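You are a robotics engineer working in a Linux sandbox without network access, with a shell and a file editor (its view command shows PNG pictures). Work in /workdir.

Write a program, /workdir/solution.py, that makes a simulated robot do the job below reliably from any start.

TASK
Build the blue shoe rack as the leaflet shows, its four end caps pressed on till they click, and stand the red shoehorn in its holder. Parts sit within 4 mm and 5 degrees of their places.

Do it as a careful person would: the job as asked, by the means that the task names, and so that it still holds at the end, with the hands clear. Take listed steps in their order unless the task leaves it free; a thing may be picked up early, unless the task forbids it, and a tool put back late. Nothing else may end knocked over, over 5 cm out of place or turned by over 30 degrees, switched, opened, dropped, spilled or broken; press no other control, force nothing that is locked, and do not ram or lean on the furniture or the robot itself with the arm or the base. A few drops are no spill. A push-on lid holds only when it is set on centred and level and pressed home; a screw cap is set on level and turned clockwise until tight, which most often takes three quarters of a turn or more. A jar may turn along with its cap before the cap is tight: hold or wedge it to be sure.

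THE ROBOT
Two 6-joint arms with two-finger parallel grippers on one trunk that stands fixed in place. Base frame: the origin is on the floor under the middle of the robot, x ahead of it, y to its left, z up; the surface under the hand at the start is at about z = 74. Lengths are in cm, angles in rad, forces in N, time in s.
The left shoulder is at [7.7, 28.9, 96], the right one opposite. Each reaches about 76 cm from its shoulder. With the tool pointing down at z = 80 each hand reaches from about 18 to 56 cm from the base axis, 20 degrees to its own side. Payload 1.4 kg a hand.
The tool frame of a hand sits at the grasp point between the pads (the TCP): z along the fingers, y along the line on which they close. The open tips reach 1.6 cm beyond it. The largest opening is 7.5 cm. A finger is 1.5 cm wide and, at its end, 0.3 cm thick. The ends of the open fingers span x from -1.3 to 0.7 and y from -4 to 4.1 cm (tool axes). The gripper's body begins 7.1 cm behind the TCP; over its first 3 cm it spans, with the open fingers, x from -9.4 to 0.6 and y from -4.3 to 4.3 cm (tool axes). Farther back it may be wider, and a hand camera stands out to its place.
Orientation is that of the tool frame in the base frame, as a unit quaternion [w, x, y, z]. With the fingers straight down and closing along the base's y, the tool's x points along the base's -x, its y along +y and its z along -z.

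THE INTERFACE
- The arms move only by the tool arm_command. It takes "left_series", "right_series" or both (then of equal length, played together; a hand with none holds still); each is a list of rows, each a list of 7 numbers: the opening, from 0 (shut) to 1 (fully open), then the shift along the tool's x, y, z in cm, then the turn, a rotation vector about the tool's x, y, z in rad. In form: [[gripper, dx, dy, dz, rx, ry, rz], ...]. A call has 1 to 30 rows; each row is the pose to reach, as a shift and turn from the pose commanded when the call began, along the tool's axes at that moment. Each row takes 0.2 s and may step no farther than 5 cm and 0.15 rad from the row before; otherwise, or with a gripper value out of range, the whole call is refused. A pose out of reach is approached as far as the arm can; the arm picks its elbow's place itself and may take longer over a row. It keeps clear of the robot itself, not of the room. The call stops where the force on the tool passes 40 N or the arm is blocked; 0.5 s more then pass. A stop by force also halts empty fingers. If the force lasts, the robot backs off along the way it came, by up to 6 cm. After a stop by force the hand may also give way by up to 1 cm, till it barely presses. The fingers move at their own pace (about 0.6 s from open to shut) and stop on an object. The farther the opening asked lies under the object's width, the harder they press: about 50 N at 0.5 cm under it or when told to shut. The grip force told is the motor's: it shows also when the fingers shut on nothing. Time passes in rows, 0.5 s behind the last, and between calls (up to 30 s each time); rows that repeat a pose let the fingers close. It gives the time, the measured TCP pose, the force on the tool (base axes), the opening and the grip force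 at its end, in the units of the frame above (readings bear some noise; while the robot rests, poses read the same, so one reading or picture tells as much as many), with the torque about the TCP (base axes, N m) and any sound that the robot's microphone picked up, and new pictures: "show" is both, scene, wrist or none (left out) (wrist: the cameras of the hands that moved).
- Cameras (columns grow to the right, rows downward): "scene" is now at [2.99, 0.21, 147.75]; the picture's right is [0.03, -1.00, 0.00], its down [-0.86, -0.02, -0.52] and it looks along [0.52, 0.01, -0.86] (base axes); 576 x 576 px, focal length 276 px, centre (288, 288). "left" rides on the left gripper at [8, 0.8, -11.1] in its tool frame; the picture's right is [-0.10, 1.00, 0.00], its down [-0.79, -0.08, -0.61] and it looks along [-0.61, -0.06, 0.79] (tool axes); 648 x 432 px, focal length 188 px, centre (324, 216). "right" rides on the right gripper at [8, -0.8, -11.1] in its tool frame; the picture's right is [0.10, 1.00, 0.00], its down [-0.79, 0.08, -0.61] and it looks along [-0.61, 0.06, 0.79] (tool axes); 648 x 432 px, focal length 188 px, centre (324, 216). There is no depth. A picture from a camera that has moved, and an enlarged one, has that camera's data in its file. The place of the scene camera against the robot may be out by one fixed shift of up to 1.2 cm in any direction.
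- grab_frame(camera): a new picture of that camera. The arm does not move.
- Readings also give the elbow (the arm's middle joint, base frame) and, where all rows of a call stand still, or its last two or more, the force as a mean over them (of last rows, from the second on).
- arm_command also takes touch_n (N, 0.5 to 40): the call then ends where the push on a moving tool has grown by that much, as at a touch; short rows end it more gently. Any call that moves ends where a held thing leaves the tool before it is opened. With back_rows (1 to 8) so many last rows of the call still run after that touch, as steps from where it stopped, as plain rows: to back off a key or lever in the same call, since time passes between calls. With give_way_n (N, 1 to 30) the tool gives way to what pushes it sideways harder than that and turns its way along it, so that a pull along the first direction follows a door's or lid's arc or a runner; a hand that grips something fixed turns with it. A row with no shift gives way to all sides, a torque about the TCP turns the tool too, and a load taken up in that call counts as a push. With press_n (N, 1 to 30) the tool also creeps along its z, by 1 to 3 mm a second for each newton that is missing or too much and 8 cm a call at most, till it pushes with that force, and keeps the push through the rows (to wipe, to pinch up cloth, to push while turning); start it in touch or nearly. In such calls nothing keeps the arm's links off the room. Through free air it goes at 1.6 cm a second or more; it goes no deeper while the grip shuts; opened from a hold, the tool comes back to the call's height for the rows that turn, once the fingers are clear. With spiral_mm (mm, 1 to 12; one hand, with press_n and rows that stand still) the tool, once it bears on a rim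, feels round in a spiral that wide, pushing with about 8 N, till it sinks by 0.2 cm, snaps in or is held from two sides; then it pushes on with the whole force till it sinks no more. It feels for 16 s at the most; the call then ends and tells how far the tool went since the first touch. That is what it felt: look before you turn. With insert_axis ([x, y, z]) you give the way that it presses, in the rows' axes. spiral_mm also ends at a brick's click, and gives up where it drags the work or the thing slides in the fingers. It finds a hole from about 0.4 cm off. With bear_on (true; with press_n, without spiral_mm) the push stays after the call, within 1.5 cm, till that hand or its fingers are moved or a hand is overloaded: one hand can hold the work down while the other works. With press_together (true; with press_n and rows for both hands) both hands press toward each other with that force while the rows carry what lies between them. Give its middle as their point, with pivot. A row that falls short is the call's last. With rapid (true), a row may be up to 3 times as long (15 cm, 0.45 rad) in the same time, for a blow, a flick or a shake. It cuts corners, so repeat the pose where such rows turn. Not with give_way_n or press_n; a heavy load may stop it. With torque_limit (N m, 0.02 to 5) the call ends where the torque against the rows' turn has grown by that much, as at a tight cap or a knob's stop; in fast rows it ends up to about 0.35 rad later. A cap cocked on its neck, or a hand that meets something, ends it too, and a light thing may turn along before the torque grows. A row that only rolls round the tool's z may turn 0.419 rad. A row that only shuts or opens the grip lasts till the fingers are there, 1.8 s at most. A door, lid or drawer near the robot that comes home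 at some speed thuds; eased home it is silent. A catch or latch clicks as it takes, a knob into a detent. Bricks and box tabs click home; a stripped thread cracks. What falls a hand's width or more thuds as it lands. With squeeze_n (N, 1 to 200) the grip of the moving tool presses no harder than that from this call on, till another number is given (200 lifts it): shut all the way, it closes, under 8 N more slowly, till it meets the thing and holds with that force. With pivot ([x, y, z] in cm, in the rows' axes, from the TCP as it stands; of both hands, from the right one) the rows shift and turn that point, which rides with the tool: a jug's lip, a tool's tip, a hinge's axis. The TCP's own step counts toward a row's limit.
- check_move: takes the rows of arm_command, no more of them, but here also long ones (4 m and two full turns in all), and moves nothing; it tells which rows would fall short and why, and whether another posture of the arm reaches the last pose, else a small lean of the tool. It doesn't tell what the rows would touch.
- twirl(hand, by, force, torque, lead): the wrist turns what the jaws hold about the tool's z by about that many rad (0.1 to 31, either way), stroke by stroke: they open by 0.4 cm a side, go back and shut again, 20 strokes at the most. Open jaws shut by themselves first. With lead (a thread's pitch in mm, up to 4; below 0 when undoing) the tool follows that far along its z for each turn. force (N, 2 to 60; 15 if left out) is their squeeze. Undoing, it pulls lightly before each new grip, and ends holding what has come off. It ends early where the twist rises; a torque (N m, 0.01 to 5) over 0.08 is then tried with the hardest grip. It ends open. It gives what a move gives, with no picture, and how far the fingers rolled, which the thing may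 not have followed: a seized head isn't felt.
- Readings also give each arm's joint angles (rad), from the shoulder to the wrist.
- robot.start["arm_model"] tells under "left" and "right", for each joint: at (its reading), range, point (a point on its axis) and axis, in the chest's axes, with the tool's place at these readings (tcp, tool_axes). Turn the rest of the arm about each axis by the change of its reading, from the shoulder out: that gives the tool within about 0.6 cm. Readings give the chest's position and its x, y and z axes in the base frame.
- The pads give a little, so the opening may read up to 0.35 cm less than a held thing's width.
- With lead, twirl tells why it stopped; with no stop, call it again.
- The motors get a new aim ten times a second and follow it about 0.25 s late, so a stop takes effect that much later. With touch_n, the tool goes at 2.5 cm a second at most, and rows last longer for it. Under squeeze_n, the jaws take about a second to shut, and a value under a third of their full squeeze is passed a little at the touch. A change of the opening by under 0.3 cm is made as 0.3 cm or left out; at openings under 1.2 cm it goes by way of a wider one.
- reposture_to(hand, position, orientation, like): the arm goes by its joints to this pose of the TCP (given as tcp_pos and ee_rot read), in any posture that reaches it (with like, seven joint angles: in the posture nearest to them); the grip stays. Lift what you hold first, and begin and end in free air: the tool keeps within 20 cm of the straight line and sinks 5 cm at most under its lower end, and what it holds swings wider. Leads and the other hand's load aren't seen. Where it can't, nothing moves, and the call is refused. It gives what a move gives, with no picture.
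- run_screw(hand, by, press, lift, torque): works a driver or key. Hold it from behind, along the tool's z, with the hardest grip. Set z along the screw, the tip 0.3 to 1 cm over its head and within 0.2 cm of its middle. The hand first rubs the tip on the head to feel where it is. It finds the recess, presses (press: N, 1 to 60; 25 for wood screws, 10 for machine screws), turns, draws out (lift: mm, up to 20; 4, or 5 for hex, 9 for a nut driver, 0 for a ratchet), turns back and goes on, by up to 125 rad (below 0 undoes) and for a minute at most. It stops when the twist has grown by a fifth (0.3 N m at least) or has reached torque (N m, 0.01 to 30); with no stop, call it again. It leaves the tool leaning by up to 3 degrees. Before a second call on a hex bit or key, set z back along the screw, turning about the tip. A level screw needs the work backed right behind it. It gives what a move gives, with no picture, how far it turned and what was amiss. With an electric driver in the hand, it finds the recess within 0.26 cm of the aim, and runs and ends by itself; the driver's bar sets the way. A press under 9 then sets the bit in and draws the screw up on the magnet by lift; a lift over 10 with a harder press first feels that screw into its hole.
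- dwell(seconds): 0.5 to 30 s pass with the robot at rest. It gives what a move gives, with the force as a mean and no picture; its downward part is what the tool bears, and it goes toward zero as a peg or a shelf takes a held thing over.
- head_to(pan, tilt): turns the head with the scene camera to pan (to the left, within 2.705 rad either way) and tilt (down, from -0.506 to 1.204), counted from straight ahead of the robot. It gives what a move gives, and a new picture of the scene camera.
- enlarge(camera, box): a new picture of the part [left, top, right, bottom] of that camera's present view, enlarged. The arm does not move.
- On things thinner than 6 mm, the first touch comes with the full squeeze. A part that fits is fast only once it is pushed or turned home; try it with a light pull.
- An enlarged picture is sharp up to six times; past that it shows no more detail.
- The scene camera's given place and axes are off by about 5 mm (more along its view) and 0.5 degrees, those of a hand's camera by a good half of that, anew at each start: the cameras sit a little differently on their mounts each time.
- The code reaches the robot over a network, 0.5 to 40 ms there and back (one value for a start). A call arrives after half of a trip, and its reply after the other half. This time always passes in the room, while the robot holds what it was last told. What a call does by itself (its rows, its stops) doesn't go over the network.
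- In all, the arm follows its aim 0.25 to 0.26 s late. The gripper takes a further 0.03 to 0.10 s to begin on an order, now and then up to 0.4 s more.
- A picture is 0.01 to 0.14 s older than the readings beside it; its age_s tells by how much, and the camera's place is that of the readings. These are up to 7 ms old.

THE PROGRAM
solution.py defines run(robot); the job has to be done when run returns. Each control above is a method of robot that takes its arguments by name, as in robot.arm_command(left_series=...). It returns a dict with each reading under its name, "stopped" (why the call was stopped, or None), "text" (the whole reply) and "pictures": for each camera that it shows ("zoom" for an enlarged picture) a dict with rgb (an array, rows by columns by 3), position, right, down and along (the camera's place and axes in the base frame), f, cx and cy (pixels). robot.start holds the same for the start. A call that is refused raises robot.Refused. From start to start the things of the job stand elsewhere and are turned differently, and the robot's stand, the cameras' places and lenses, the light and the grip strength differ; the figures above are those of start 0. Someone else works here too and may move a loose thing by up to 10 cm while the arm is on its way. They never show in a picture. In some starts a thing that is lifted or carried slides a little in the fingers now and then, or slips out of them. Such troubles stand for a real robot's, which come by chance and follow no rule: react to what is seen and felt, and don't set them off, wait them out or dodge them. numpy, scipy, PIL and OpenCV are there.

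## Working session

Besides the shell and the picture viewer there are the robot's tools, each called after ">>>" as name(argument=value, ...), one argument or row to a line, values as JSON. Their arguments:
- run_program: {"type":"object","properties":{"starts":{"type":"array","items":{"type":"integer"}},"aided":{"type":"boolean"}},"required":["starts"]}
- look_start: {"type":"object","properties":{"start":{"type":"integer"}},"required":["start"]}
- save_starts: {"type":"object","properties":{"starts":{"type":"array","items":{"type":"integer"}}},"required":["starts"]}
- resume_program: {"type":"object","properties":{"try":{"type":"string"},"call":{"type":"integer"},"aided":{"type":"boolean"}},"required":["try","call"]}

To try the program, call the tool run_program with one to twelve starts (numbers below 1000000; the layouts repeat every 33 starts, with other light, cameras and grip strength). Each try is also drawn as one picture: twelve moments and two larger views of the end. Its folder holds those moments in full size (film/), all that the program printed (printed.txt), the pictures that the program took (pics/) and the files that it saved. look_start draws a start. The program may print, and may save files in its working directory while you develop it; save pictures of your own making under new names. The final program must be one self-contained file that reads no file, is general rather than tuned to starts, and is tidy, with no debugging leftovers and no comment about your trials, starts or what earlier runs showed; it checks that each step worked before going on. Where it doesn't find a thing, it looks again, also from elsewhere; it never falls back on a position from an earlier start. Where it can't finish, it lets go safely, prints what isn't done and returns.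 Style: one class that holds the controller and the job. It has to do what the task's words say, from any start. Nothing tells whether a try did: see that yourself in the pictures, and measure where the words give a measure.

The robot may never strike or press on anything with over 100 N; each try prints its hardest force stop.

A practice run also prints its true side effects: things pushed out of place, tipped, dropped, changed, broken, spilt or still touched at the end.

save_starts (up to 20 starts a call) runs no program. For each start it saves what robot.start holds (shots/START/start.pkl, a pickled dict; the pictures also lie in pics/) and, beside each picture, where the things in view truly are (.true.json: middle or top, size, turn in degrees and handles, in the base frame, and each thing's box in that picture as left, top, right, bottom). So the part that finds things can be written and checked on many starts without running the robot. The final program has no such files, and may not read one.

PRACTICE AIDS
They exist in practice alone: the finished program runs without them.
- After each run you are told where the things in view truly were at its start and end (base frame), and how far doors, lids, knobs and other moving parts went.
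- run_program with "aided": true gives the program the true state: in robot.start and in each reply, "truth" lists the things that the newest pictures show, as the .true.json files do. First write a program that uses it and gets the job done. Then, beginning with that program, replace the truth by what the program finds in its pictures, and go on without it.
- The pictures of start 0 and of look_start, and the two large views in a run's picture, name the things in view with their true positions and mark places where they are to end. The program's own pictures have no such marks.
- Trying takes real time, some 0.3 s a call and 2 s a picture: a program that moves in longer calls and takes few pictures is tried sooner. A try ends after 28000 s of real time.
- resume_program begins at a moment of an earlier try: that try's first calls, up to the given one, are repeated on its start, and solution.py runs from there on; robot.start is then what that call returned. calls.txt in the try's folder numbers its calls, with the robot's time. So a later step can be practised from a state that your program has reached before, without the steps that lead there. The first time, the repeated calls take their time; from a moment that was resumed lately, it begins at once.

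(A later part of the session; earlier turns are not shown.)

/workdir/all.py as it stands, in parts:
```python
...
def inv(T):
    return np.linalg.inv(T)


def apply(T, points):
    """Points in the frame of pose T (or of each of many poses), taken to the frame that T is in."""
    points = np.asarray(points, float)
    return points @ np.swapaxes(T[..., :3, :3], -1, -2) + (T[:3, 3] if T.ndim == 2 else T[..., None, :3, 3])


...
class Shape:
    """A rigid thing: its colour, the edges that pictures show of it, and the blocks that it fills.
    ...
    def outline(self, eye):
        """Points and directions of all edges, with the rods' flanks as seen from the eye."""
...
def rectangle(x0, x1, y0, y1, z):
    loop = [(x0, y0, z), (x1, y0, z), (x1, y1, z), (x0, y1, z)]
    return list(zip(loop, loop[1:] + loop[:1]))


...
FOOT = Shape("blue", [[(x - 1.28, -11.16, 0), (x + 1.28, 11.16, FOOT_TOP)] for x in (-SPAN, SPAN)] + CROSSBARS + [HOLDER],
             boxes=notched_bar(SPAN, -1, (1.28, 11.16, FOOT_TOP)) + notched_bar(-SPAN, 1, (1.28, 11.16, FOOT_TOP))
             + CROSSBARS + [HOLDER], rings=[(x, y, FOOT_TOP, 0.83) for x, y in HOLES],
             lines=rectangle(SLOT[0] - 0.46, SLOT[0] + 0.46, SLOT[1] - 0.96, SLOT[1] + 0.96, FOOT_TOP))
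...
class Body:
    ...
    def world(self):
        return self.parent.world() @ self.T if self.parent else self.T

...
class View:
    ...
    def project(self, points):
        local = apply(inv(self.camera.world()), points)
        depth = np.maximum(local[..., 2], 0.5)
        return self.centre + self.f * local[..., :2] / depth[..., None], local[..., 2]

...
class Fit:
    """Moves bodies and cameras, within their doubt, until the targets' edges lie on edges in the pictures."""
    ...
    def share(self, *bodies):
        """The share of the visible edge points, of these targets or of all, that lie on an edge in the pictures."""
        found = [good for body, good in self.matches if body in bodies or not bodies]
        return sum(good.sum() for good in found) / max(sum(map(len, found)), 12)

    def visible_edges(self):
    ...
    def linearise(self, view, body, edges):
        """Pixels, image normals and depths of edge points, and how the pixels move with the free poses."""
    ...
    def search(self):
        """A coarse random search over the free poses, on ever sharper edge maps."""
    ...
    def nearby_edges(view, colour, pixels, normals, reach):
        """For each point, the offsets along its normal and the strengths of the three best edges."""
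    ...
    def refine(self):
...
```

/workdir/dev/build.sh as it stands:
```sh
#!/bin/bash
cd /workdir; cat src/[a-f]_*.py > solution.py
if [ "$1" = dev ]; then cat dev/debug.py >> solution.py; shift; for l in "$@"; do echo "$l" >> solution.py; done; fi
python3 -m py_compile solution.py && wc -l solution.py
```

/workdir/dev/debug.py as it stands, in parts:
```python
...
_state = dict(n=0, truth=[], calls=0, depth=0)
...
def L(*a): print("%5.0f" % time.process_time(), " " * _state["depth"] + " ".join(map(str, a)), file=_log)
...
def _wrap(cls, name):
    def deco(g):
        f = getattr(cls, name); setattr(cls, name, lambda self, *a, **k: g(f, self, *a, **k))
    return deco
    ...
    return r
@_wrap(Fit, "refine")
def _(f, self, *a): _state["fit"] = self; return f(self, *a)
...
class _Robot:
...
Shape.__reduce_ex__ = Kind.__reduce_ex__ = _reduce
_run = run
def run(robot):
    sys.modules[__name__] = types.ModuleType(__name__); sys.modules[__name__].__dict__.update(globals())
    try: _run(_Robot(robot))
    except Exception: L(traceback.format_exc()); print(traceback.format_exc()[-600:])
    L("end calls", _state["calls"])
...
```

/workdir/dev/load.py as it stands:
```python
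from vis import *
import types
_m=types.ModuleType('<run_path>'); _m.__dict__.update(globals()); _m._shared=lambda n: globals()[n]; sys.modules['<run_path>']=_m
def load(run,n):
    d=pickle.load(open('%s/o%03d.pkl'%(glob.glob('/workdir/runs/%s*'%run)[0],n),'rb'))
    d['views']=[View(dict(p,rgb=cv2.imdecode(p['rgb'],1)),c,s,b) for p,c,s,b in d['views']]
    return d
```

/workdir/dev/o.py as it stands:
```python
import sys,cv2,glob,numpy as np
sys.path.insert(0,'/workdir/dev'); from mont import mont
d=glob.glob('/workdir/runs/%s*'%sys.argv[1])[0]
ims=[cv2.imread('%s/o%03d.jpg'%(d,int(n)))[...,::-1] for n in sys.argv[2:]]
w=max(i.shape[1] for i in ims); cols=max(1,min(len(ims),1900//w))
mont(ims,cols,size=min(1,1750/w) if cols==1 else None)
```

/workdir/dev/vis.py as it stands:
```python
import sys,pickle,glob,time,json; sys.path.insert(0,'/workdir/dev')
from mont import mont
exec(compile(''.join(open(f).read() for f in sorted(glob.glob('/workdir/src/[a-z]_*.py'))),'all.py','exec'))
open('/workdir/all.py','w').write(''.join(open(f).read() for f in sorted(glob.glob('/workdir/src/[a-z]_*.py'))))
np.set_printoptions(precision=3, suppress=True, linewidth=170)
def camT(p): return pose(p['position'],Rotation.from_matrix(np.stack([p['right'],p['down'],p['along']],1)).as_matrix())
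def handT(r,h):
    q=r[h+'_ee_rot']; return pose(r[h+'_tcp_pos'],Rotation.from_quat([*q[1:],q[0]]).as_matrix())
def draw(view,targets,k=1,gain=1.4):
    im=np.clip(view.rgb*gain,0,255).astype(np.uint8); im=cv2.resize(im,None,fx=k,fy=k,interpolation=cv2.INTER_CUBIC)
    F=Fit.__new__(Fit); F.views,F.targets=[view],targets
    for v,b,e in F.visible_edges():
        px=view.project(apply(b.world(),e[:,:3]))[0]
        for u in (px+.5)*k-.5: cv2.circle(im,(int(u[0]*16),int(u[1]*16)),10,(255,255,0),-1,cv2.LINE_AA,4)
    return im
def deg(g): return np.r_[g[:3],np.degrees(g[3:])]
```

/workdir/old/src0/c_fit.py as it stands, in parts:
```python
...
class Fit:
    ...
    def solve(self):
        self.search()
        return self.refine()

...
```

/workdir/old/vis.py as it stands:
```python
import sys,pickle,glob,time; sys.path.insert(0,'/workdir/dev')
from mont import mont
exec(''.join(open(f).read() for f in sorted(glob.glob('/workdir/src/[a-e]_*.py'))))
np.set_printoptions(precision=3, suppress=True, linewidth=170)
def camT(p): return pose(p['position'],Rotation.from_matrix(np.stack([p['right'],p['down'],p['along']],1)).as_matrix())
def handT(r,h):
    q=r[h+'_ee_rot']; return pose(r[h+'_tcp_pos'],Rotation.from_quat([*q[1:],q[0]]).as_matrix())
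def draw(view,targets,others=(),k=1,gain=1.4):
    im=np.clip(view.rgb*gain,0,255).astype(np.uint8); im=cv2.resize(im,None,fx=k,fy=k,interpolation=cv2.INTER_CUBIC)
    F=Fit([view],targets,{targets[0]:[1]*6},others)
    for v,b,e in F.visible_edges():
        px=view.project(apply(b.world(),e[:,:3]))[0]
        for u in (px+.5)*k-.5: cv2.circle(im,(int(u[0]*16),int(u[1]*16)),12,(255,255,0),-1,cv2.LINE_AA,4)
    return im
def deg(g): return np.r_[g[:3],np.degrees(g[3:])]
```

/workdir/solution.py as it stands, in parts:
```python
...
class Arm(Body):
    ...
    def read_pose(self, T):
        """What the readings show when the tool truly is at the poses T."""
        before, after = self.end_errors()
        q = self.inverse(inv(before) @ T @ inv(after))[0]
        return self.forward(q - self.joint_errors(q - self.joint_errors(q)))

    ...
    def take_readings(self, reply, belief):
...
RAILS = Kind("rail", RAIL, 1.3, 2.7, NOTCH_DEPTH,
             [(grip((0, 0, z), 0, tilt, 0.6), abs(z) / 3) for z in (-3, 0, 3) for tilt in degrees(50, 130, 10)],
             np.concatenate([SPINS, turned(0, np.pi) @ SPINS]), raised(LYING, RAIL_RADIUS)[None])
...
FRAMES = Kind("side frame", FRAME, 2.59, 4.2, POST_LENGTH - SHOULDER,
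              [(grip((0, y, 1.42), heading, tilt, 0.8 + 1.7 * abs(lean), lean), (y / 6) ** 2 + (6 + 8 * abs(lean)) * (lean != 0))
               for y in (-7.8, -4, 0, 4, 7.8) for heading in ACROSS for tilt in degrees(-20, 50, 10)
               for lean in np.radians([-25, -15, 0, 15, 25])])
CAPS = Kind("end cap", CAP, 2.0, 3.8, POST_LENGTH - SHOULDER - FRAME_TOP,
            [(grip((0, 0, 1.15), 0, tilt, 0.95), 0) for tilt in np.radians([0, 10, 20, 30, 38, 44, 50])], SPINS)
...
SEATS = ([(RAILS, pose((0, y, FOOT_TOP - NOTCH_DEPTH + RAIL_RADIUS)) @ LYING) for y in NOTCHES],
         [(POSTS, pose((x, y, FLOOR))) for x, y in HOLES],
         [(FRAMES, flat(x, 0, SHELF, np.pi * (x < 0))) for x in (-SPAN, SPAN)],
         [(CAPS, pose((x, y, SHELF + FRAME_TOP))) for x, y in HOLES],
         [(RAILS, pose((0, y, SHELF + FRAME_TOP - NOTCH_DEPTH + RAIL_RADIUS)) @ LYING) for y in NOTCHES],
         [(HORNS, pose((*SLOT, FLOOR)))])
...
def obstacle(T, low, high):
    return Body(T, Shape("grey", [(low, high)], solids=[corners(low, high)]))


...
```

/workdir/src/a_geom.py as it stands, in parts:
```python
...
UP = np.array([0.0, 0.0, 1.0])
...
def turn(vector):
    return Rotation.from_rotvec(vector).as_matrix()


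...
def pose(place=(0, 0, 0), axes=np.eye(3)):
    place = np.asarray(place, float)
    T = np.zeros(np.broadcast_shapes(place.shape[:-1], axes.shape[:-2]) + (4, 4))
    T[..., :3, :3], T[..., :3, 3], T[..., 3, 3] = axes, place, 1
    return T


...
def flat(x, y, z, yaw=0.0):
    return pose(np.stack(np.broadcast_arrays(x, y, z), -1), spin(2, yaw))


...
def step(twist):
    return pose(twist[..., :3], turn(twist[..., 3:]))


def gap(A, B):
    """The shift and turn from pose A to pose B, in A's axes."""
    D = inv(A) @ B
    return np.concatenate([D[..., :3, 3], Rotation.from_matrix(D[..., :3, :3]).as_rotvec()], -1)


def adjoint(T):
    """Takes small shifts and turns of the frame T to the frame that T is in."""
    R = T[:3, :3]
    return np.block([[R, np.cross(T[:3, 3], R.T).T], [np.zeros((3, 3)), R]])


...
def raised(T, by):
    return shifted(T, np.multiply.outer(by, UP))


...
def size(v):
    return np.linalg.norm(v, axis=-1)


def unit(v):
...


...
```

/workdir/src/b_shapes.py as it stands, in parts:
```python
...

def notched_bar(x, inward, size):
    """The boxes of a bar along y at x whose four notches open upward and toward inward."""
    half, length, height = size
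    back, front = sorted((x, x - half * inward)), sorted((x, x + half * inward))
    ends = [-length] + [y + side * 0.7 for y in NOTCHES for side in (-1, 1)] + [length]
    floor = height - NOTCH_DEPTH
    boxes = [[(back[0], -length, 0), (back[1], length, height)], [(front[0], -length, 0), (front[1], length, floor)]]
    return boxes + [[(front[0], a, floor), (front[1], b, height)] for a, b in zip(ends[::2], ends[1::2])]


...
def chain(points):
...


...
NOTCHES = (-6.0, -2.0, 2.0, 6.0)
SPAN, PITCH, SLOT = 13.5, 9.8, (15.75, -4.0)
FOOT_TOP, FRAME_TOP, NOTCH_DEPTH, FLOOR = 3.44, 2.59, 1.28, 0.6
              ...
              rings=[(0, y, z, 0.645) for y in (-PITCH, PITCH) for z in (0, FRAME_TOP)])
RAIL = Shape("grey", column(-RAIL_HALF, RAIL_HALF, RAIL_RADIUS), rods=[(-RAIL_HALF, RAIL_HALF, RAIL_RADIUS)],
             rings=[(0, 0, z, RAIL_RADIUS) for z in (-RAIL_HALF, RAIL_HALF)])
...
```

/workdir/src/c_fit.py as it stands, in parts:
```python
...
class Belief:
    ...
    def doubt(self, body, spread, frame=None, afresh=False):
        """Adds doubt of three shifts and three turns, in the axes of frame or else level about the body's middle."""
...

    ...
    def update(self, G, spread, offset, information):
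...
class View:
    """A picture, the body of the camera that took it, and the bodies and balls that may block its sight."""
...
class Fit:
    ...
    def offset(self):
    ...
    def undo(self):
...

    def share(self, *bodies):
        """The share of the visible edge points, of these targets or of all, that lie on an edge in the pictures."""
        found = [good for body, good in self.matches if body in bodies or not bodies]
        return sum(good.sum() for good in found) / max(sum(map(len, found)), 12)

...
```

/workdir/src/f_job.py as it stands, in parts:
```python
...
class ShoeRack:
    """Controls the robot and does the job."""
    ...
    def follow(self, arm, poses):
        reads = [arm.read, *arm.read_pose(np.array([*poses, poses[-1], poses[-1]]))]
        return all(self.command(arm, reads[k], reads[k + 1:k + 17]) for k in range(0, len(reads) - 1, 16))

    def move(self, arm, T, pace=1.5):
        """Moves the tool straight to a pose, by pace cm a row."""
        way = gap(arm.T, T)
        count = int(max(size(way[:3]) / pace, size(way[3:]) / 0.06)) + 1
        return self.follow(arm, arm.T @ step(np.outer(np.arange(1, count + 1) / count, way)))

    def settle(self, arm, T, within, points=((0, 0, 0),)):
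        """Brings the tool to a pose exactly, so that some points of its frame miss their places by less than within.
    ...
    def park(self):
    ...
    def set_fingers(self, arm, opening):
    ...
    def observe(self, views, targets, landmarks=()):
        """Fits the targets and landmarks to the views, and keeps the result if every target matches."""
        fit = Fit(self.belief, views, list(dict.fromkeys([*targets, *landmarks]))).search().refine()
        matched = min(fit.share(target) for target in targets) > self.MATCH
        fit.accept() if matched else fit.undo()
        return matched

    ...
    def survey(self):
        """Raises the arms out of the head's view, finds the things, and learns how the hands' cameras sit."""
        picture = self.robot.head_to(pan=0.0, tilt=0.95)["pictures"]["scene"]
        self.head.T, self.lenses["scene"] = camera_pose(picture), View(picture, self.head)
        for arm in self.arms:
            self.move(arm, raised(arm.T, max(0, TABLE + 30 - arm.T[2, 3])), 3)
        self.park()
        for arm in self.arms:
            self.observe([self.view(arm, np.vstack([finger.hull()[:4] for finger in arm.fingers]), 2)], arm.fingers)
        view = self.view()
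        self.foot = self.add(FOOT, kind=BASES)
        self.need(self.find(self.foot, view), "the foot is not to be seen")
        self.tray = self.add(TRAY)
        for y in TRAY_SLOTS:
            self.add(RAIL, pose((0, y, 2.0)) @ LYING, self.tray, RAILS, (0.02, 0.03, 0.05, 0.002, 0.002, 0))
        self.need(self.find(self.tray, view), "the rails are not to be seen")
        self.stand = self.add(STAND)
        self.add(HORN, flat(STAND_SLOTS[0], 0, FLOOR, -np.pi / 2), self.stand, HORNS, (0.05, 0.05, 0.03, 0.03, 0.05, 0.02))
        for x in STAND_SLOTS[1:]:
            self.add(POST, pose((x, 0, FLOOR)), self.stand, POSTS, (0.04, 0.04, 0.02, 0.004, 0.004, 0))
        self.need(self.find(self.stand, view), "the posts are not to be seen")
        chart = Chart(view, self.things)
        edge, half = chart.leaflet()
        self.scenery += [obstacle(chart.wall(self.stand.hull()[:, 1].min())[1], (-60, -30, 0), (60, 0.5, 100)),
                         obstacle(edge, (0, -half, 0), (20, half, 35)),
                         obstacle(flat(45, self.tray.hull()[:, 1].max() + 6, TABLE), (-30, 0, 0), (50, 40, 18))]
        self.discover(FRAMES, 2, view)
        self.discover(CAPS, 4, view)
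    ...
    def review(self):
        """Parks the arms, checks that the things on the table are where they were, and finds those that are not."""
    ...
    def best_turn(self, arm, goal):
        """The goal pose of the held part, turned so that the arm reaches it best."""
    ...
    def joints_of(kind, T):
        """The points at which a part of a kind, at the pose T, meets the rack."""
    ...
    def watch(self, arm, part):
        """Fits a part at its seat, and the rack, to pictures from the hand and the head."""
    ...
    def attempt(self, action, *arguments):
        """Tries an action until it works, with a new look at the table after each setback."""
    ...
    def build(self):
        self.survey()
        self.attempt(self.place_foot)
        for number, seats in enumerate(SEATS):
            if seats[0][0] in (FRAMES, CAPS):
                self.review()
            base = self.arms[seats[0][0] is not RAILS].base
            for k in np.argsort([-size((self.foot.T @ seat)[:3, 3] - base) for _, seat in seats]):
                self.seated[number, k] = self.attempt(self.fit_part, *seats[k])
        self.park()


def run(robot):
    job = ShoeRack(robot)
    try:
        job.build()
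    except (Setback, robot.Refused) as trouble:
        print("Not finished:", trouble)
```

```bash
cd /workdir/dev; cat > dims2.py <<'E'
from load import *
from scipy.spatial import cKDTree
def tune(make,P,states,old,iters=4,fixed=(),sd=.2):
    names=[k for k in P if k not in fixed]
    for d in states: d['mine']=[b for b in d['things'] if b.shape is old]
    for it in range(iters):
        S=make(**P); Sp=[make(**{**P,k:P[k]+.002}) for k in names]
        H=np.eye(len(names))/sd**2; g=np.zeros(len(names)); sh=[]
        for d in states:
            for b in d['mine']: b.shape=S
            F=d.setdefault('fit',None) or Fit(d['belief'],d['views'],list(dict.fromkeys([*d['targets'],*d['landmarks']]))).search()
            d['fit']=F; F.stiffness=np.linalg.inv(F.spread*4); F.refine(); sh.append(F.share(*d['mine']))
            Js,Ps,Ws,rs=[],[],[],[]
            for v,b,e in F.visible_edges():
                px,n,dep,M=F.linearise(v,b,e); J=np.einsum('ni,nik->nk',n,M); eye=apply(inv(b.world()),v.camera.world()[:3,3])
                Jp=np.zeros((len(e),len(names)))
                if b.shape is S:
                  for j,s in enumerate(Sp):
                    o=s.outline(eye); dist,i=cKDTree(o[:,:3]).query(e[:,:3])
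                    Jp[:,j]=np.where(dist<.02,((v.project(apply(b.world(),o[i,:3]))[0]-px)*n).sum(1)/.002,0)
                sc=v.f/dep; wide=np.ceil(max(3,.15*np.median(sc)))
                w,st=Fit.nearby_edges(v,b.shape.colour,px,n,wide); noise=np.hypot(.4,.025*sc)
                W=np.clip((st-.015)/.05,0,1)*(st/(st[:,:1]+1e-9))/(1+(w/(noise[:,None]*(4 if it<2 else 2)))**2)**2
                k=W.argmax(1); rs.append(w[np.arange(len(k)),k]); Ws.append(W.max(1)/noise**2); Js.append(J); Ps.append(Jp)
            J,Jp,W,r=map(np.concatenate,(Js,Ps,Ws,rs))
            A=np.linalg.inv(J.T@(J*W[:,None])+F.stiffness); C=Jp.T@(J*W[:,None])
            H+=Jp.T@(Jp*W[:,None])-C@A@C.T; g+=Jp.T@(W*r)-C@A@(J.T@(W*r))
        dd=np.linalg.solve(H,g)
        for k,x in zip(names,dd): P[k]+=x
        print(it,round(np.mean(sh),3),{k:round(float(P[k]),3) for k in names},flush=True)
    return P
def bar(x,inward,z0,h,w,dep,hw,back,L,n1,n2):
    N=(-n2,-n1,n1,n2); bk,fr=sorted((x-back*inward,x-hw*inward)),sorted((x-back*inward,x+hw*inward))
    ends=[-L]+[y+s*w/2 for y in N for s in(-1,1)]+[L]
    return [[(bk[0],-L,z0),(bk[1],L,h)],[(fr[0],-L,z0),(fr[1],L,h-dep)]]+[[(fr[0],a,h-dep),(fr[1],b,h)] for a,b in zip(ends[::2],ends[1::2])]
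if __name__=='__main__':
    def foot(span,hs,pitch,z0,h,w,dep,hw,back,L,n1,n2,cy,cw,ch,cz,h0,h1,hx,hz,r,rz,sx,sy,sw,sl):
        return Shape('blue',boxes=bar(span,-1,z0,h,w,dep,hw,back,L,n1,n2)+bar(-span,1,z0,h,w,dep,hw,back,L,n1,n2)+[[(hw-span,y-cw,cz),(span-hw,y+cw,ch)] for y in(-cy,cy)]+[[(span+hw,h0,z0),(hx,h1,hz)]],
            rings=[(x,y,rz,r) for x in(-hs,hs) for y in(-pitch,pitch)],lines=rectangle(sx-sw,sx+sw,sy-sl,sy+sl,hz+.01))
    P=dict(span=13.5,hs=13.5,pitch=9.8,z0=0.,h=3.44,w=1.4,dep=1.28,hw=1.28,back=0.,L=11.16,n1=2.0,n2=6.0,cy=9.8,cw=1.06,ch=1.0,cz=0.,h0=-5.57,h1=-2.43,hx=16.66,hz=3.41,r=.83,rz=3.46,sx=15.75,sy=-4.,sw=.46,sl=.96)
    import re
    states=[]
    for run in ('015_start8','015_start4'):
        ns=[int(m.group(1)) for m in re.finditer(r'obs#(\d+) OK FOOT',open('/workdir/runs/%s/log.txt'%run).read()) if int(m.group(1))<63]
        states+=[load(run,n) for n in ns[::2]]
    print(len(states))
    tune(foot,P,states,FOOT,5,fixed=('pitch',))
E
time python3 dims2.py
```

```text
28
0 0.856 {'span': 13.508, 'hs': 13.504, 'z0': -0.073, 'h': 3.404, 'w': 1.434, 'dep': 1.305, 'hw': 1.28, 'back': 0.011, 'L': 11.163, 'n1': 2.001, 'n2': 6.003, 'cy': 9.798, 'cw': 1.047, 'ch': 0.996, 'cz': -0.049, 'h0': -5.539, 'h1': -2.415, 'hx': 16.699, 'hz': 3.362, 'r': 0.844, 'rz': 3.434, 'sx': 15.775, 'sy': -3.982, 'sw': 0.483, 'sl': 0.982}
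1 0.869 {'span': 13.511, 'hs': 13.505, 'z0': -0.088, 'h': 3.39, 'w': 1.442, 'dep': 1.313, 'hw': 1.28, 'back': 0.015, 'L': 11.165, 'n1': 2.001, 'n2': 6.003, 'cy': 9.796, 'cw': 1.042, 'ch': 0.994, 'cz': -0.064, 'h0': -5.534, 'h1': -2.411, 'hx': 16.708, 'hz': 3.342, 'r': 0.848, 'rz': 3.422, 'sx': 15.781, 'sy': -3.977, 'sw': 0.483, 'sl': 0.982}
2 0.871 {'span': 13.512, 'hs': 13.505, 'z0': -0.081, 'h': 3.396, 'w': 1.444, 'dep': 1.317, 'hw': 1.281, 'back': 0.014, 'L': 11.161, 'n1': 2.002, 'n2': 6.002, 'cy': 9.798, 'cw': 1.042, 'ch': 1.0, 'cz': -0.061, 'h0': -5.531, 'h1': -2.408, 'hx': 16.715, 'hz': 3.339, 'r': 0.849, 'rz': 3.428, 'sx': 15.788, 'sy': -3.975, 'sw': 0.485, 'sl': 0.983}
3 0.87 {'span': 13.513, 'hs': 13.504, 'z0': -0.073, 'h': 3.403, 'w': 1.445, 'dep': 1.319, 'hw': 1.282, 'back': 0.013, 'L': 11.16, 'n1': 2.002, 'n2': 6.001, 'cy': 9.798, 'cw': 1.042, 'ch': 1.008, 'cz': -0.054, 'h0': -5.529, 'h1': -2.406, 'hx': 16.718, 'hz': 3.342, 'r': 0.849, 'rz': 3.436, 'sx': 15.79, 'sy': -3.974, 'sw': 0.485, 'sl': 0.983}
4 0.87 {'span': 13.513, 'hs': 13.504, 'z0': -0.066, 'h': 3.409, 'w': 1.445, 'dep': 1.32, 'hw': 1.282, 'back': 0.012, 'L': 11.159, 'n1': 2.002, 'n2': 6.001, 'cy': 9.798, 'cw': 1.042, 'ch': 1.013, 'cz': -0.049, 'h0': -5.529, 'h1': -2.405, 'hx': 16.719, 'hz': 3.347, 'r': 0.85, 'rz': 3.442, 'sx': 15.791, 'sy': -3.973, 'sw': 0.485, 'sl': 0.983}
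real	0m54.906s
user	1m27.433s
sys	0m2.929s
```

```bash
cd /workdir; python3 - <<'E'
import re
def sub(f,a,b,n=1):
    s=open(f).read(); assert a in s,(f,a); open(f,'w').write(s.replace(a,b) if n==0 else s.replace(a,b,n))
B='src/b_shapes.py'
sub(B,'''def notched_bar(x, inward, size):
    """The boxes of a bar along y at x whose four notches open upward and toward inward."""
    half, length, height = size
    back, front = sorted((x, x - half * inward)), sorted((x, x + half * inward))
    ends = [-length] + [y + side * 0.7 for y in NOTCHES for side in (-1, 1)] + [length]
    floor = height - NOTCH_DEPTH
    boxes = [[(back[0], -length, 0), (back[1], length, height)], [(front[0], -length, 0), (front[1], length, floor)]]
    return boxes + [[(front[0], a, floor), (front[1], b, height)] for a, b in zip(ends[::2], ends[1::2])]
''','''def notched_bar(x, inward, low, high):
    """The boxes of a bar along y at x whose four notches open upward and toward inward."""
    back, front = sorted((x, x - 1.285 * inward)), sorted((x, x + 1.285 * inward))
    ends = [-11.17] + [y + side * 0.72 for y in NOTCHES for side in (-1, 1)] + [11.17]
    floor = high - NOTCH_DEPTH
    boxes = [[(back[0], -11.17, low), (back[1], 11.17, high)], [(front[0], -11.17, low), (front[1], 11.17, floor)]]
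    return boxes + [[(front[0], a, floor), (front[1], b, high)] for a, b in zip(ends[::2], ends[1::2])]
''')
s=open(B).read()
a=s.index('SPAN, PITCH, SLOT ='); b=s.index('RAIL = Shape(')
s=s[:a]+'''SPAN, PITCH, SLOT = 13.5, 9.8, (15.8, -4.0)
FOOT_TOP, FRAME_TOP, NOTCH_DEPTH, FLOOR, STAND_FLOOR = 3.6, 2.6, 1.3, 0.8, 0.6
POST_LENGTH, SHOULDER, RAIL_HALF, RAIL_RADIUS, CAP_HEIGHT = 19.1, 15.0, 13.35, 0.65, 2.08
TRAY_SLOTS = (np.arange(8) - 3.5) * 3.1
STAND_SLOTS = (np.arange(5) - 2) * 4.7
HOLES = [(x, y) for x in (-SPAN, SPAN) for y in (-PITCH, PITCH)]

CROSSBARS = [[(1.285 - SPAN, y - 1.045, 0.09), (SPAN - 1.285, y + 1.045, 1.17)] for y in (-PITCH, PITCH)]
HOLDER = [(SPAN + 1.285, -5.56, 0.09), (16.71, -2.44, 3.52)]
FOOT = Shape("blue", [[(x - 1.3, -11.2, 0), (x + 1.3, 11.2, FOOT_TOP)] for x in (-SPAN, SPAN)] + CROSSBARS + [HOLDER],
             boxes=notched_bar(SPAN, -1, 0.09, 3.57) + notched_bar(-SPAN, 1, 0.09, 3.57) + CROSSBARS + [HOLDER],
             rings=[(x, y, FOOT_TOP, 0.85) for x, y in HOLES],
             lines=rectangle(SLOT[0] - 0.485, SLOT[0] + 0.485, SLOT[1] - 0.985, SLOT[1] + 0.985, 3.54))
FRAME = Shape("blue", [(-1.3, -11.2, 0), (1.3, 11.2, FRAME_TOP)], boxes=notched_bar(0, -1, 0.02, 2.58),
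              rings=[(0, y, z, 0.65) for y in (-PITCH, PITCH) for z in (0, FRAME_TOP)])
'''+s[b:]
open(B,'w').write(s)
J='src/f_job.py'
sub(J,'flat(STAND_SLOTS[0], 0, FLOOR,','flat(STAND_SLOTS[0], 0, STAND_FLOOR,')
sub(J,'pose((x, 0, FLOOR)), self.stand','pose((x, 0, STAND_FLOOR)), self.stand')
sub(J,'''        reads = [arm.read, *arm.read_pose(np.array([*poses, poses[-1], poses[-1]]))]
''','''        """Sends the tool through true poses, one a row, with more rows between those that lie far apart."""
        reads = [arm.read]
        for read in arm.read_pose(np.array([*poses, poses[-1], poses[-1]])):
            reads += between(reads[-1], read, 4.0, 0.12)
''')
sub(J,'''        way = gap(arm.T, T)
        count = int(max(size(way[:3]) / pace, size(way[3:]) / 0.06)) + 1
        return self.follow(arm, arm.T @ step(np.outer(np.arange(1, count + 1) / count, way)))
''','''        return self.follow(arm, between(arm.T, T, pace, 0.06))
''')
sub('src/a_geom.py','''def adjoint(T):''','''def between(A, B, shift, angle):
    """Poses that lead straight from A to B, B included, in steps of at most a shift and an angle."""
    way = gap(A, B)
    count = int(max(size(way[:3]) / shift, size(way[3:]) / angle)) + 1
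    return list(A @ step(np.outer(np.arange(1, count + 1) / count, way)))


def adjoint(T):''')
sub('src/c_fit.py','''    def share(self, *bodies):''','''    def solve(self, *wanted):
        """Refines the poses, as they are or else after coarse searches, and keeps the best match of the wanted."""
        results = []
        for searched in (False, True, True):
            self.undo()
            (self.search() if searched else self).refine()
            shares, away = [self.share(body) for body in wanted], self.offset()
            score = np.mean(shares) + self.share() - 0.002 * away @ self.stiffness @ away
            results.append((score, [body.T for body in self.free], self.information, self.matches))
            if min(shares) > 0.84:
                break
        _, poses, self.information, self.matches = max(results, key=lambda result: result[0])
        for body, T in zip(self.free, poses):
            body.T = T
        return self

    def share(self, *bodies):''')
sub(J,'''*landmarks]))).search().refine()''','''*landmarks]))).solve(*targets)''')
sub(J,'''        self.survey()
        self.attempt(self.place_foot)
        for number, seats in enumerate(SEATS):
            if seats[0][0] in (FRAMES, CAPS):
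                self.review()
            base = self.arms[seats[0][0] is not RAILS].base
            for k in np.argsort([-size((self.foot.T @ seat)[:3, 3] - base) for _, seat in seats]):
                self.seated[number, k] = self.attempt(self.fit_part, *seats[k])
''','''        if not self.foot:
            self.survey()
        if not self.seated:
            self.attempt(self.place_foot)
        for number, seats in enumerate(SEATS):
            if seats[0][0] in (FRAMES, CAPS) and not any(key[0] == number for key in self.seated):
                self.review()
            base = self.arms[seats[0][0] is not RAILS].base
            for k in np.argsort([-size((self.foot.T @ seat)[:3, 3] - base) for _, seat in seats]):
                if (number, k) not in self.seated:
                    self.seated[number, k] = self.attempt(self.fit_part, *seats[k])
''')
D='dev/debug.py'
sub(D,'''_run = run
def run(robot):
    sys.modules[__name__] = types.ModuleType(__name__); sys.modules[__name__].__dict__.update(globals())
    try: _run(_Robot(robot))
''','''import copy, zlib, base64
def _checkpoint(job, tag):
    d = {k: v for k, v in job.__dict__.items() if k not in ("robot", "reply")}
    d["lenses"] = {k: copy.copy(v) for k, v in job.lenses.items()}
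    for v in d["lenses"].values(): v.rgb = v.balanced = v.raw = None; v.maps = {}
    open("ck%04d.pkl" % _state["calls"], "wb").write(zlib.compress(pickle.dumps(d))); L("checkpoint", _state["calls"], tag)
for _n in ("fit_part", "insert", "place_foot", "review", "let_go"):
    _wrap(ShoeRack, _n)(lambda f, self, *a, _n=_n, **k: (_checkpoint(self, _n), f(self, *a, **k))[1])
RESUME, BODY = None, lambda job: job.work()
def _resumed(robot):
    job = ShoeRack.__new__(ShoeRack); job.__dict__.update(pickle.loads(zlib.decompress(base64.b64decode(RESUME[1]))))
    job.robot, job.reply, _state["calls"] = robot, robot.start, RESUME[0]
    BODY(job)
_run = run
def run(robot):
    sys.modules[__name__] = types.ModuleType(__name__); sys.modules[__name__].__dict__.update(globals())
    try: (_resumed if RESUME else _run)(_Robot(robot))
''')
sub(D,'''@_wrap(Fit, "refine")''','''@_wrap(Fit, "solve")''')
sub(J,'''def run(robot):
    job = ShoeRack(robot)
    try:
        job.build()
    except (Setback, robot.Refused) as trouble:
        print("Not finished:", trouble)
''','''    def work(self):
        try:
            self.build()
        except (Setback, self.robot.Refused) as trouble:
            print("Not finished:", trouble)


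def run(robot):
    ShoeRack(robot).work()
''')
s=open(J).read().replace('''        self.park()


    def work''','''        self.park()

    def work'''); open(J,'w').write(s)
E
cat > dev/resume.sh <<'E'
#!/bin/bash
# dev/resume.sh RUN CALL [extra file]   -> solution.py that resumes from checkpoint
cd /workdir; dev/build.sh dev >/dev/null
python3 - "$@" <<'P'
import sys,glob,base64
f=glob.glob('/workdir/runs/%s*/ck%04d.pkl'%(sys.argv[1],int(sys.argv[2])))[0]
with open('/workdir/solution.py','a') as o:
    o.write('RESUME = (%d, %r)\n'%(int(sys.argv[2]),base64.b64encode(open(f,'rb').read()).decode()))
    for x in sys.argv[3:]: o.write(open(x).read())
print('try',f.split('/')[-2],'call',int(sys.argv[2]))
P
python3 -m py_compile solution.py
E
chmod +x dev/resume.sh
cat > dev/e_post.py <<'E'
def BODY(job):
    for name, cam in (("scene", job.head), ("left", job.left.camera), ("right", job.right.camera)):
        job.lenses[name] = View(job.robot.grab_frame(camera=name)["pictures"][name], cam)
    arm = job.right; job.reply = job.robot.dwell(seconds=0.5); arm.take_readings(job.reply, job.belief)
    part = arm.held; kind = part.kind
    job.belief.doubt(job.foot, (0.2, 0.2, 0.2, 0, 0, 0.01))
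    seat = inv(job.foot.T) @ job.best_turn(arm, job.foot.T @ pose((-SPAN, PITCH, FLOOR)))
    d = unit(arm.T[:3, 2] * [1, 1, 0]); c = np.cross(UP, d)
    def at(h, slide, lean, off=(0, 0)):
        M = raised(job.foot.T @ seat, kind.depth)
        return pose(M[:3, 3] + h * UP + (slide + off[0]) * d + off[1] * c, turn(c * lean) @ M[:3, :3])
    def look(tag):
        job.belief.doubt(part, 0.5 * job.SLID, arm.T); job.belief.doubt(job.foot, job.NUDGED); f0 = job.foot.T; g0 = part.T
        ok = job.watch(arm, part)
        W = part.world(); e = W[:3, 3] - at(0, 0, 0)[:3, 3]
        L("##", tag, ok, "tip along %.2f cross %.2f up %.2f lean %.3f %.3f" % (e @ d, e @ c, e[2], W[:3, 2] @ d, W[:3, 2] @ c), "pivot %.3f" % size(gap(g0, part.T)[3:5]), "foot", gap(f0, job.foot.T)[[0, 1, 5]], "F", arm.force)
        return e[2]
    def play(keys, off):
        poses = []
        for a, b in chain(keys):
            poses += [at(*(np.array(a) + (np.array(b) - a) * s), off) @ inv(part.T) for s in (0.25, 0.5, 0.75, 1)]
        job.follow(arm, poses); e = arm.T[:3, 3] - poses[-1][:3, 3]; L("   lag along %.2f cross %.2f up %.2f" % (e @ d, e @ c, e[2]))
    look("start")
    trials = [(0.17, (0, 0), 1), (0.17, (0, 0.25), 1), (0.17, (0, -0.25), 0), (0.17, (0.25, 0.1), 0), (0.17, (-0.25, -0.1), 0), (0.17, (0, 0.4), 0),
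              (0.25, (0, -0.35), 0), (0.25, (0, 0.35), 0), (0.1, (0, 0.2), 0), (0.1, (0, -0.2), 0), (-0.17, (0, 0.2), 0), (-0.17, (0, -0.2), 0), (0, (0, 0), 0), (0, (0, 0), 0), (0.17, (0, 0), 0)]
    for n, (th, off, slow) in enumerate(trials):
        L("## TRIAL", th, off)
        s = np.sign(th)
        keys = [(0.55, -0.3 * s, th), (-0.3, -0.3 * s, th), (-0.6, 0.3 * s, th), (-1.0, 0.15 * s, th / 2), (-1.5, 0, 0)]
        job.move(arm, at(1.8, -0.3 * s, th, off) @ inv(part.T))
        job.settle(arm, at(*keys[0], off) @ inv(part.T), 0.15, job.joints_of(kind, part.T))
        look("hover")
        if slow:
            for pair in chain(keys): play(list(pair), off); h = look("key")
        else:
            play(keys, off); h = look("end")
        if n < len(trials) - 1:
            job.move(arm, raised(arm.T, 2.5 - h), 0.6)
    job.set_fingers(arm, 2.3); job.belief.doubt(part, (0.3, 0.3, 1.0, 0.02, 0.02, 0)); look("released")
E
cd dev; python3 - <<'E'
from load import *
import zlib,load as LD
d=pickle.load(open('/workdir/runs/015_start4/o043.pkl','rb'))
print(d.keys())
E
sed -n 190,198p ../runs/015_start4/calls.txt
```

```text
dict_keys(['belief', 'targets', 'landmarks', 'things', 'arms', 'truth', 'views'])
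190 325.6 s arm_command
191 327.3 s arm_command
192 331.1 s arm_command
193 334.8 s arm_command
194 338.5 s arm_command
195 341.2 s arm_command
196 341.2 s grab_frame
197 341.3 s enlarge
198 341.3 s enlarge
```

```bash
cd /workdir; python3 -c "
import zlib; open('runs/015_start4/ck0195.pkl','wb').write(zlib.compress(open('runs/015_start4/o043.pkl','rb').read()))"
python3 - <<'E'
s=open('/workdir/dev/e_post.py').read()
s=s.replace('''def BODY(job):
''','''def BODY(job):
    job.left, job.right = job.arms; job.head = job.belief.bodies[0]; job.lenses = {}; job.foot = job.things[0]; job.seated = {}
    job.scenery = [obstacle(np.eye(4), (-20, -48, 0), (16.5, 48, 90))]
''')
open('/workdir/dev/e_post.py','w').write(s)
E
dev/resume.sh 015_start4 195 dev/e_post.py; ls -la solution.py
```

```text
try 015_start4 call 195
-rw-r--r-- 1 agent agent 720408 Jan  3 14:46 solution.py
```

>>> resume_program(
  try="015_start4",
  call=195,
  aided=true,
)

```text
start 4: the program ran to its end; ended at 632 s after 247 calls; force stops 0; side effects: none; picture: runs/016_start4/film.png
truly, at the start (base frame, cm): blue rack foot middle [42.8, 6.9, 75.8], turned -95.0 degrees; steel rail middle [43.7, 51.1, 76.0], turned 10.0 degrees; steel rail middle [44.2, 48.1, 76.0], turned 10.0 degrees; steel rail middle [44.7, 45.0, 76.0], turned 10.0 degrees; steel rail middle [45.3, 41.9, 76.0], turned 10.0 degrees; steel rail middle [45.8, 38.9, 76.0], turned 10.0 degrees; steel rail middle [46.3, 35.8, 76.0], turned 10.0 degrees; steel rail middle [46.9, 32.8, 76.0], turned 10.0 degrees; steel rail middle [47.4, 29.7, 76.0], turned 10.0 degrees; grey rack post middle [50.4, -25.6, 84.1], turned -81.0 degrees; grey rack post middle [55.1, -24.9, 84.1], turned -81.0 degrees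; grey rack post middle [59.7, -24.2, 84.1], turned -81.0 degrees; grey rack post middle [64.4, -23.5, 84.1], turned -81.0 degrees; blue side frame middle [61.5, -39.2, 75.3], turned -76.0 degrees; blue side frame middle [56.1, -16.7, 75.3], turned 95.0 degrees; red shoehorn middle [45.9, -26.8, 82.1], turned -81.0 degrees
truly, at the end (base frame, cm): blue rack foot middle [37.8, 0.8, 75.8], turned -50.0 degrees; steel rail middle [43.7, 51.0, 76.0], turned 10.0 degrees; steel rail middle [44.2, 48.0, 76.0], turned 10.0 degrees; steel rail middle [38.7, 2.9, 76.9], turned -50.0 degrees; steel rail middle [35.7, 0.2, 76.9], turned -50.0 degrees; steel rail middle [32.6, -2.3, 76.9], turned -50.0 degrees; steel rail middle [46.3, 35.8, 76.0], turned 10.0 degrees; steel rail middle [41.7, 5.4, 76.9], turned -50.0 degrees; steel rail middle [47.4, 29.7, 76.0], turned 10.0 degrees; grey rack post middle [38.4, 25.4, 74.8], turned -85.0 degrees; grey rack post middle [55.1, -24.9, 84.1], turned -81.0 degrees; grey rack post middle [59.7, -24.2, 84.1], turned -81.0 degrees; grey rack post middle [64.4, -23.5, 84.1], turned -81.0 degrees; blue side frame middle [61.5, -39.2, 75.3], turned -76.0 degrees; blue side frame middle [56.1, -16.7, 75.3], turned 95.0 degrees; red shoehorn middle [45.9, -26.8, 82.1], turned -81.0 degrees
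```

```bash
cd /workdir; grep -E "##|lag|settle|Trace|Error" runs/016_start4/log.txt | cut -c1-200; head -3 runs/016_start4/calls.txt; wc -l runs/016_start4/calls.txt
```

```text
    1 ## start True tip along -0.77 cross 0.15 up 2.25 lean 0.015 -0.003 pivot 0.006 foot [-0.01 -0.06 -0.  ] F [-3.7 -9.5 -2.4]
    1 ## TRIAL 0.17 (0, 0)
    1 settle x4 [-1.66 -1.79 -0.95]
    3 ## hover True tip along -3.13 cross -0.80 up -0.25 lean 0.193 -0.006 pivot 0.012 foot [0.03 0.07 0.  ] F [0.9 1.9 6.2]
    3    lag along -1.45 cross -0.86 up -0.33
    5 ## key True tip along -2.26 cross -0.73 up -0.49 lean 0.182 -0.007 pivot 0.010 foot [ 0.01  0.04 -0.  ] F [-2.4 -3.9  8.2]
    5    lag along -0.86 cross -0.78 up -0.70
    7 ## key True tip along -0.16 cross -0.88 up -1.36 lean 0.143 -0.012 pivot 0.005 foot [-0.08 -0.    0.  ] F [ 1.4 -1.   5.4]
    7    lag along -0.57 cross -0.59 up -0.44
    9 ## key True tip along -0.94 cross -0.94 up -1.32 lean 0.116 0.028 pivot 0.010 foot [ 0.04  0.01 -0.  ] F [4.5 6.7 5.4]
    9    lag along 0.06 cross -0.42 up 0.18
   11 ## key True tip along -0.33 cross -0.93 up -1.25 lean 0.024 0.028 pivot 0.021 foot [-0.03  0.05  0.  ] F [4.3 4.3 6.8]
   11 ## TRIAL 0.17 (0, 0.25)
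   11 settle x4 [-0.39 -0.8   0.03]
   13 ## hover False tip along -1.01 cross -0.29 up 0.58 lean 0.152 -0.010 pivot 0.000 foot [0. 0. 0.] F [-2.7 -5.1 -0.4]
   13    lag along -1.32 cross -0.76 up -1.01
   15 ## key True tip along -2.23 cross -0.32 up -1.33 lean 0.194 0.006 pivot 0.007 foot [ 0.08 -0.03 -0.01] F [-1.5 -1.7 -2.2]
   15    lag along -1.06 cross -0.52 up 0.11
   17 ## key True tip along -0.74 cross -0.07 up -0.44 lean 0.162 -0.014 pivot 0.006 foot [-0.01 -0.01 -0.  ] F [-0.3 -1.7  1.5]
   17    lag along -0.68 cross -0.39 up -0.79
   19 ## key True tip along -1.24 cross -0.56 up -1.65 lean 0.142 0.023 pivot 0.017 foot [-0.05  0.    0.  ] F [-1.1 -0.9  1.4]
   19    lag along 0.15 cross -0.20 up 0.25
   21 ## key True tip along 0.05 cross -0.21 up -1.24 lean 0.002 0.011 pivot 0.012 foot [-0.01  0.03 -0.  ] F [2.6 6.5 5. ]
   21 ## TRIAL 0.17 (0, -0.25)
   21 settle x4 [-0.12 -0.32 -0.26]
   23 ## hover False tip along -0.55 cross -0.48 up 0.29 lean 0.160 -0.003 pivot 0.000 foot [-0.  0.  0.] F [-4.8 -7.2 -1.8]
   23    lag along -0.29 cross 0.02 up -0.03
   25 ## end True tip along -0.59 cross -0.24 up -1.57 lean 0.021 -0.000 pivot 0.007 foot [ 0.03 -0.02 -0.  ] F [2.8 5.6 6. ]
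   25 ## TRIAL 0.17 (0.25, 0.1)
   25 settle x4 [-0.53 -0.89 -0.5 ]
   27 ## hover False tip along -0.92 cross -0.45 up 0.05 lean 0.173 0.003 pivot 0.000 foot [0. 0. 0.] F [ 3.5  7.4 -0.1]
   27    lag along 2.18 cross 0.72 up 0.99
   29 ## end True tip along 0.73 cross 0.93 up -0.43 lean 0.125 -0.008 pivot 0.014 foot [ 0.01 -0.    0.  ] F [-2.7 -4.6 -3.9]
   29 ## TRIAL 0.17 (-0.25, -0.1)
   29 cmd 9 {} lag [ 0.2  -1.26  0.8 ] F [-1.6 -4.7 -3.4] w 1.48 stopped in row 9 (right hand): the arm was blocked; the commanded pose is now the measured one | right joints allow a turn about the to
   29 settle x4 [0.14 0.26 0.45]
   31 ## hover False tip along -0.31 cross 0.07 up 1.00 lean 0.153 -0.009 pivot 0.000 foot [-0.  0. -0.] F [3.  6.2 3.8]
   31    lag along 1.50 cross 0.63 up 0.41
   33 ## end True tip along -0.85 cross 0.06 up -0.69 lean 0.158 0.042 pivot 0.009 foot [ 0.01 -0.03 -0.  ] F [2.9 6.9 4.1]
   33 ## TRIAL 0.17 (0, 0.4)
   33 settle x5 [ 0.52  1.42 -5.12]
   35 ## hover False tip along 0.81 cross 1.43 up -4.57 lean 0.166 -0.007 pivot 0.000 foot [-0. -0. -0.] F [0.2 0.6 1.7]
   35    lag along 0.86 cross -0.26 up 2.48
   37 ## end False tip along -1.29 cross -0.16 up 1.29 lean 0.162 0.023 pivot 0.000 foot [-0. -0. -0.] F [-0.2 -1.1 -4. ]
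   37 ## TRIAL 0.25 (0, -0.35)
   37 settle x5 [-1.46 -1.8  -1.3 ]
   39 ## hover True tip along -2.45 cross -1.23 up -0.93 lean 0.255 -0.005 pivot 0.002 foot [0.01 0.03 0.  ] F [-0.1 -0.1 -3.1]
   39    lag along 1.05 cross -0.17 up 0.27
   41 ## end True tip along -1.61 cross -0.96 up -0.77 lean 0.198 0.036 pivot 0.002 foot [-0.01 -0.02 -0.  ] F [-0.1  0.6 -1.1]
   41 ## TRIAL 0.25 (0, 0.35)
   41 settle x5 [-1.02 -1.51 -0.92]
   43 ## hover True tip along -1.79 cross -0.48 up -0.34 lean 0.230 -0.022 pivot 0.002 foot [0.01 0.02 0.  ] F [-1.1  0.2  2.6]
   43    lag along 1.14 cross 0.84 up -0.56
   45 ## end True tip along -0.83 cross 0.13 up -1.76 lean 0.145 0.084 pivot 0.002 foot [-0.01 -0.03 -0.  ] F [0.  0.1 1.7]
   45 cmd 10 {} lag [-0.45 -0.96  3.79] F [-1.  -1.5 -0.5] w 1.48 stopped in row 10 (right hand): the arm was blocked; the commanded pose is now the measured one | right joints allow a turn about the 
   45 ## TRIAL 0.1 (0, 0.2)
   45 settle x4 [-0.18 -0.26 -0.52]
   48 ## hover False tip along -0.58 cross 0.05 up 0.03 lean 0.143 0.057 pivot 0.000 foot [-0.  0.  0.] F [ 0.   1.2 -1.4]
   48    lag along 1.64 cross 0.80 up 1.96
   50 ## end False tip along 0.03 cross 0.47 up 0.65 lean 0.121 0.040 pivot 0.000 foot [-0.  0.  0.] F [-0.7 -1.7 -0.4]
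   50 ## TRIAL 0.1 (0, -0.2)
   50 settle x4 [-0.25  0.01  1.33]
   52 ## hover False tip along -0.52 cross -0.08 up 1.88 lean 0.135 0.033 pivot 0.000 foot [-0.  0.  0.] F [-2.4 -4.4 -5. ]
   52    lag along 1.27 cross 0.57 up 3.15
   54 ## end False tip along -0.52 cross -0.04 up 1.87 lean 0.135 0.032 pivot 0.000 foot [-0.  0.  0.] F [-2.6 -5.1 -4.8]
   54 ## TRIAL -0.17 (0, 0.2)
   54 cmd 6 {} lag [-0.94 -2.75 -1.93] F [0.4 1.7 1.4] w 1.48 stopped in row 6 (right hand): the arm was blocked; the commanded pose is now the measured one | right joints allow a turn about the tool'
   54 settle x5 [-1.19  0.08  2.49]
   56 ## hover True tip along -1.07 cross 0.80 up 2.95 lean 0.061 0.100 pivot 0.011 foot [-0.02  0.03  0.  ] F [-1.8 -4.  -4.4]
   56    lag along 0.00 cross 1.58 up 3.97
   57 ## end False tip along -0.95 cross 0.47 up 2.62 lean 0.072 0.103 pivot 0.000 foot [0. 0. 0.] F [ 0.3  1.  -2.2]
   57 ## TRIAL -0.17 (0, -0.2)
   57 settle x5 [-1.05  0.98  2.78]
   60 ## hover False tip along -0.20 cross 1.15 up 3.33 lean 0.041 0.076 pivot 0.000 foot [0. 0. 0.] F [1.8 6.9 4.9]
   60    lag along 0.17 cross 1.94 up 3.86
   61 ## end True tip along -0.80 cross 0.53 up 2.44 lean 0.065 0.094 pivot 0.009 foot [0.   0.01 0.  ] F [-0.6 -1.2 -3.6]
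   61 ## TRIAL 0 (0, 0)
   61 cmd 9 {} lag [-0.46 -1.53 -2.41] F [1.1 1.4 0.7] w 1.48 stopped in row 9 (right hand): the arm was blocked; the commanded pose is now the measured one | right joints allow a turn about the tool'
   61 settle x4 [-0.24  0.54  2.49]
   63 ## hover False tip along 0.03 cross 0.58 up 3.04 lean 0.071 0.042 pivot 0.000 foot [0. 0. 0.] F [0.7 1.1 0.6]
   63    lag along 0.84 cross 1.04 up 3.86
   65 ## end False tip along -0.28 cross 0.41 up 2.49 lean 0.085 0.051 pivot 0.000 foot [0. 0. 0.] F [-2.9 -6.3 -6.2]
   65 ## TRIAL 0 (0, 0)
   65 settle x4 [-0.32  0.16  1.93]
   68 ## hover False tip along -0.22 cross 0.29 up 2.48 lean 0.084 0.053 pivot 0.000 foot [0. 0. 0.] F [-2.2 -5.1 -5.4]
   68    lag along 0.89 cross 0.95 up 3.86
   70 ## end False tip along -0.22 cross 0.29 up 2.48 lean 0.084 0.053 pivot 0.000 foot [0. 0. 0.] F [-2.  -5.1 -5.1]
   70 ## TRIAL 0.17 (0, 0)
   70 settle x4 [-0.21 -0.16 -0.19]
   72 ## hover False tip along -0.56 cross -0.05 up 0.36 lean 0.174 0.000 pivot 0.000 foot [0. 0. 0.] F [-2.  -3.8 -4.9]
   72    lag along 2.09 cross 0.73 up 1.23
   74 ## end True tip along 0.10 cross 0.47 up 0.10 lean 0.156 0.016 pivot 0.027 foot [-0.    0.01  0.  ] F [2.5 5.9 4.3]
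   76 ## released False tip along 0.13 cross 0.42 up 0.11 lean 0.154 0.018 pivot 0.000 foot [-0.  0.  0.] F [2.6 6.1 3.6]
1 1.2 s head_to
2 2.3 s arm_command
3 3.5 s arm_command
442 runs/016_start4/calls.txt
```

```bash
cd /workdir; grep -E "obs#" runs/016_start4/log.txt | head -20 | cut -c1-200; ls -la --time-style=full-iso runs/016_start4/o001.jpg runs/016_start4/o040.jpg; python3 dev/o.py 016 7 12 13; python3 -c "import mujoco" 
```

```text
    1 obs#1 OK FOOT 0.88/808 POST 0.92/189 moved 0.29 0.19  | POST err [ 0.22  0.01 -0.12]
    3 obs#2 OK FOOT 0.82/994 POST 0.75/186 moved 0.20 0.24  | POST err [ 0.52  0.13 -0.36]
    5 obs#3 OK FOOT 0.84/947 POST 0.80/172 moved 0.13 0.24  | POST err [ 0.59  0.22 -0.41]
    7 obs#4 OK FOOT 0.82/820 POST 0.66/152 moved 0.23 0.13  | POST err [ 0.95  0.43 -0.62]
    9 obs#5 OK FOOT 0.80/850 POST 0.69/170 moved 0.08 0.18  | POST err [ 0.88  0.34 -0.57]
   11 obs#6 OK FOOT 0.79/781 POST 0.69/168 moved 0.16 0.22  | POST err [ 0.9   0.42 -0.64]
   13 obs#7 FAIL FOOT 0.75/842 POST 0.55/193 moved 0.00 0.00  | POST err [ 1.24  0.31 -0.71]
   15 obs#8 OK FOOT 0.70/882 POST 0.64/137 moved 0.39 0.12  | POST err [ 0.84  0.36 -0.7 ]
   17 obs#9 OK FOOT 0.75/819 POST 0.63/150 moved 0.04 0.07  | POST err [ 0.89  0.45 -0.65]
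   19 obs#10 OK FOOT 0.78/824 POST 0.72/153 moved 0.14 0.14  | POST err [ 0.68  0.31 -0.64]
   21 obs#11 OK FOOT 0.72/718 POST 0.69/134 moved 0.11 0.08  | POST err [ 0.86  0.4  -0.62]
   23 obs#12 FAIL FOOT 0.75/801 POST 0.57/187 moved 0.00 0.00  | POST err [ 1.03  0.15 -0.72]
   25 obs#13 OK FOOT 0.74/748 POST 0.66/127 moved 0.07 0.06  | POST err [ 1.03  0.47 -0.75]
   27 obs#14 FAIL FOOT 0.71/833 POST 0.57/184 moved 0.00 0.00  | POST err [ 1.1   0.21 -0.68]
   29 obs#15 OK FOOT 0.77/702 POST 0.63/170 moved 0.13 0.11  | POST err [ 0.89  0.39 -0.78]
   31 obs#16 FAIL FOOT 0.74/775 POST 0.56/189 moved 0.00 0.00  | POST err [ 0.98  0.16 -0.89]
   33 obs#17 OK FOOT 0.78/771 POST 0.59/162 moved 0.14 0.03  | POST err [ 0.88  0.28 -0.8 ]
   35 obs#18 FAIL FOOT 0.79/723 POST 0.49/143 moved 0.00 0.00  | POST err [ 1.01  0.37 -0.88]
   37 obs#19 FAIL FOOT 0.76/790 POST 0.57/205 moved 0.00 0.00  | POST err [ 0.9   0.34 -0.62]
   39 obs#20 OK FOOT 0.81/874 POST 0.72/162 moved 0.21 0.06  | POST err [ 0.82  0.31 -1.02]
-rw-r--r-- 1 agent agent 90900 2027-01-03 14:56:53.978466739 +0000 runs/016_start4/o001.jpgls: cannot access 'runs/016_start4/o040.jpg': No such file or directory
```

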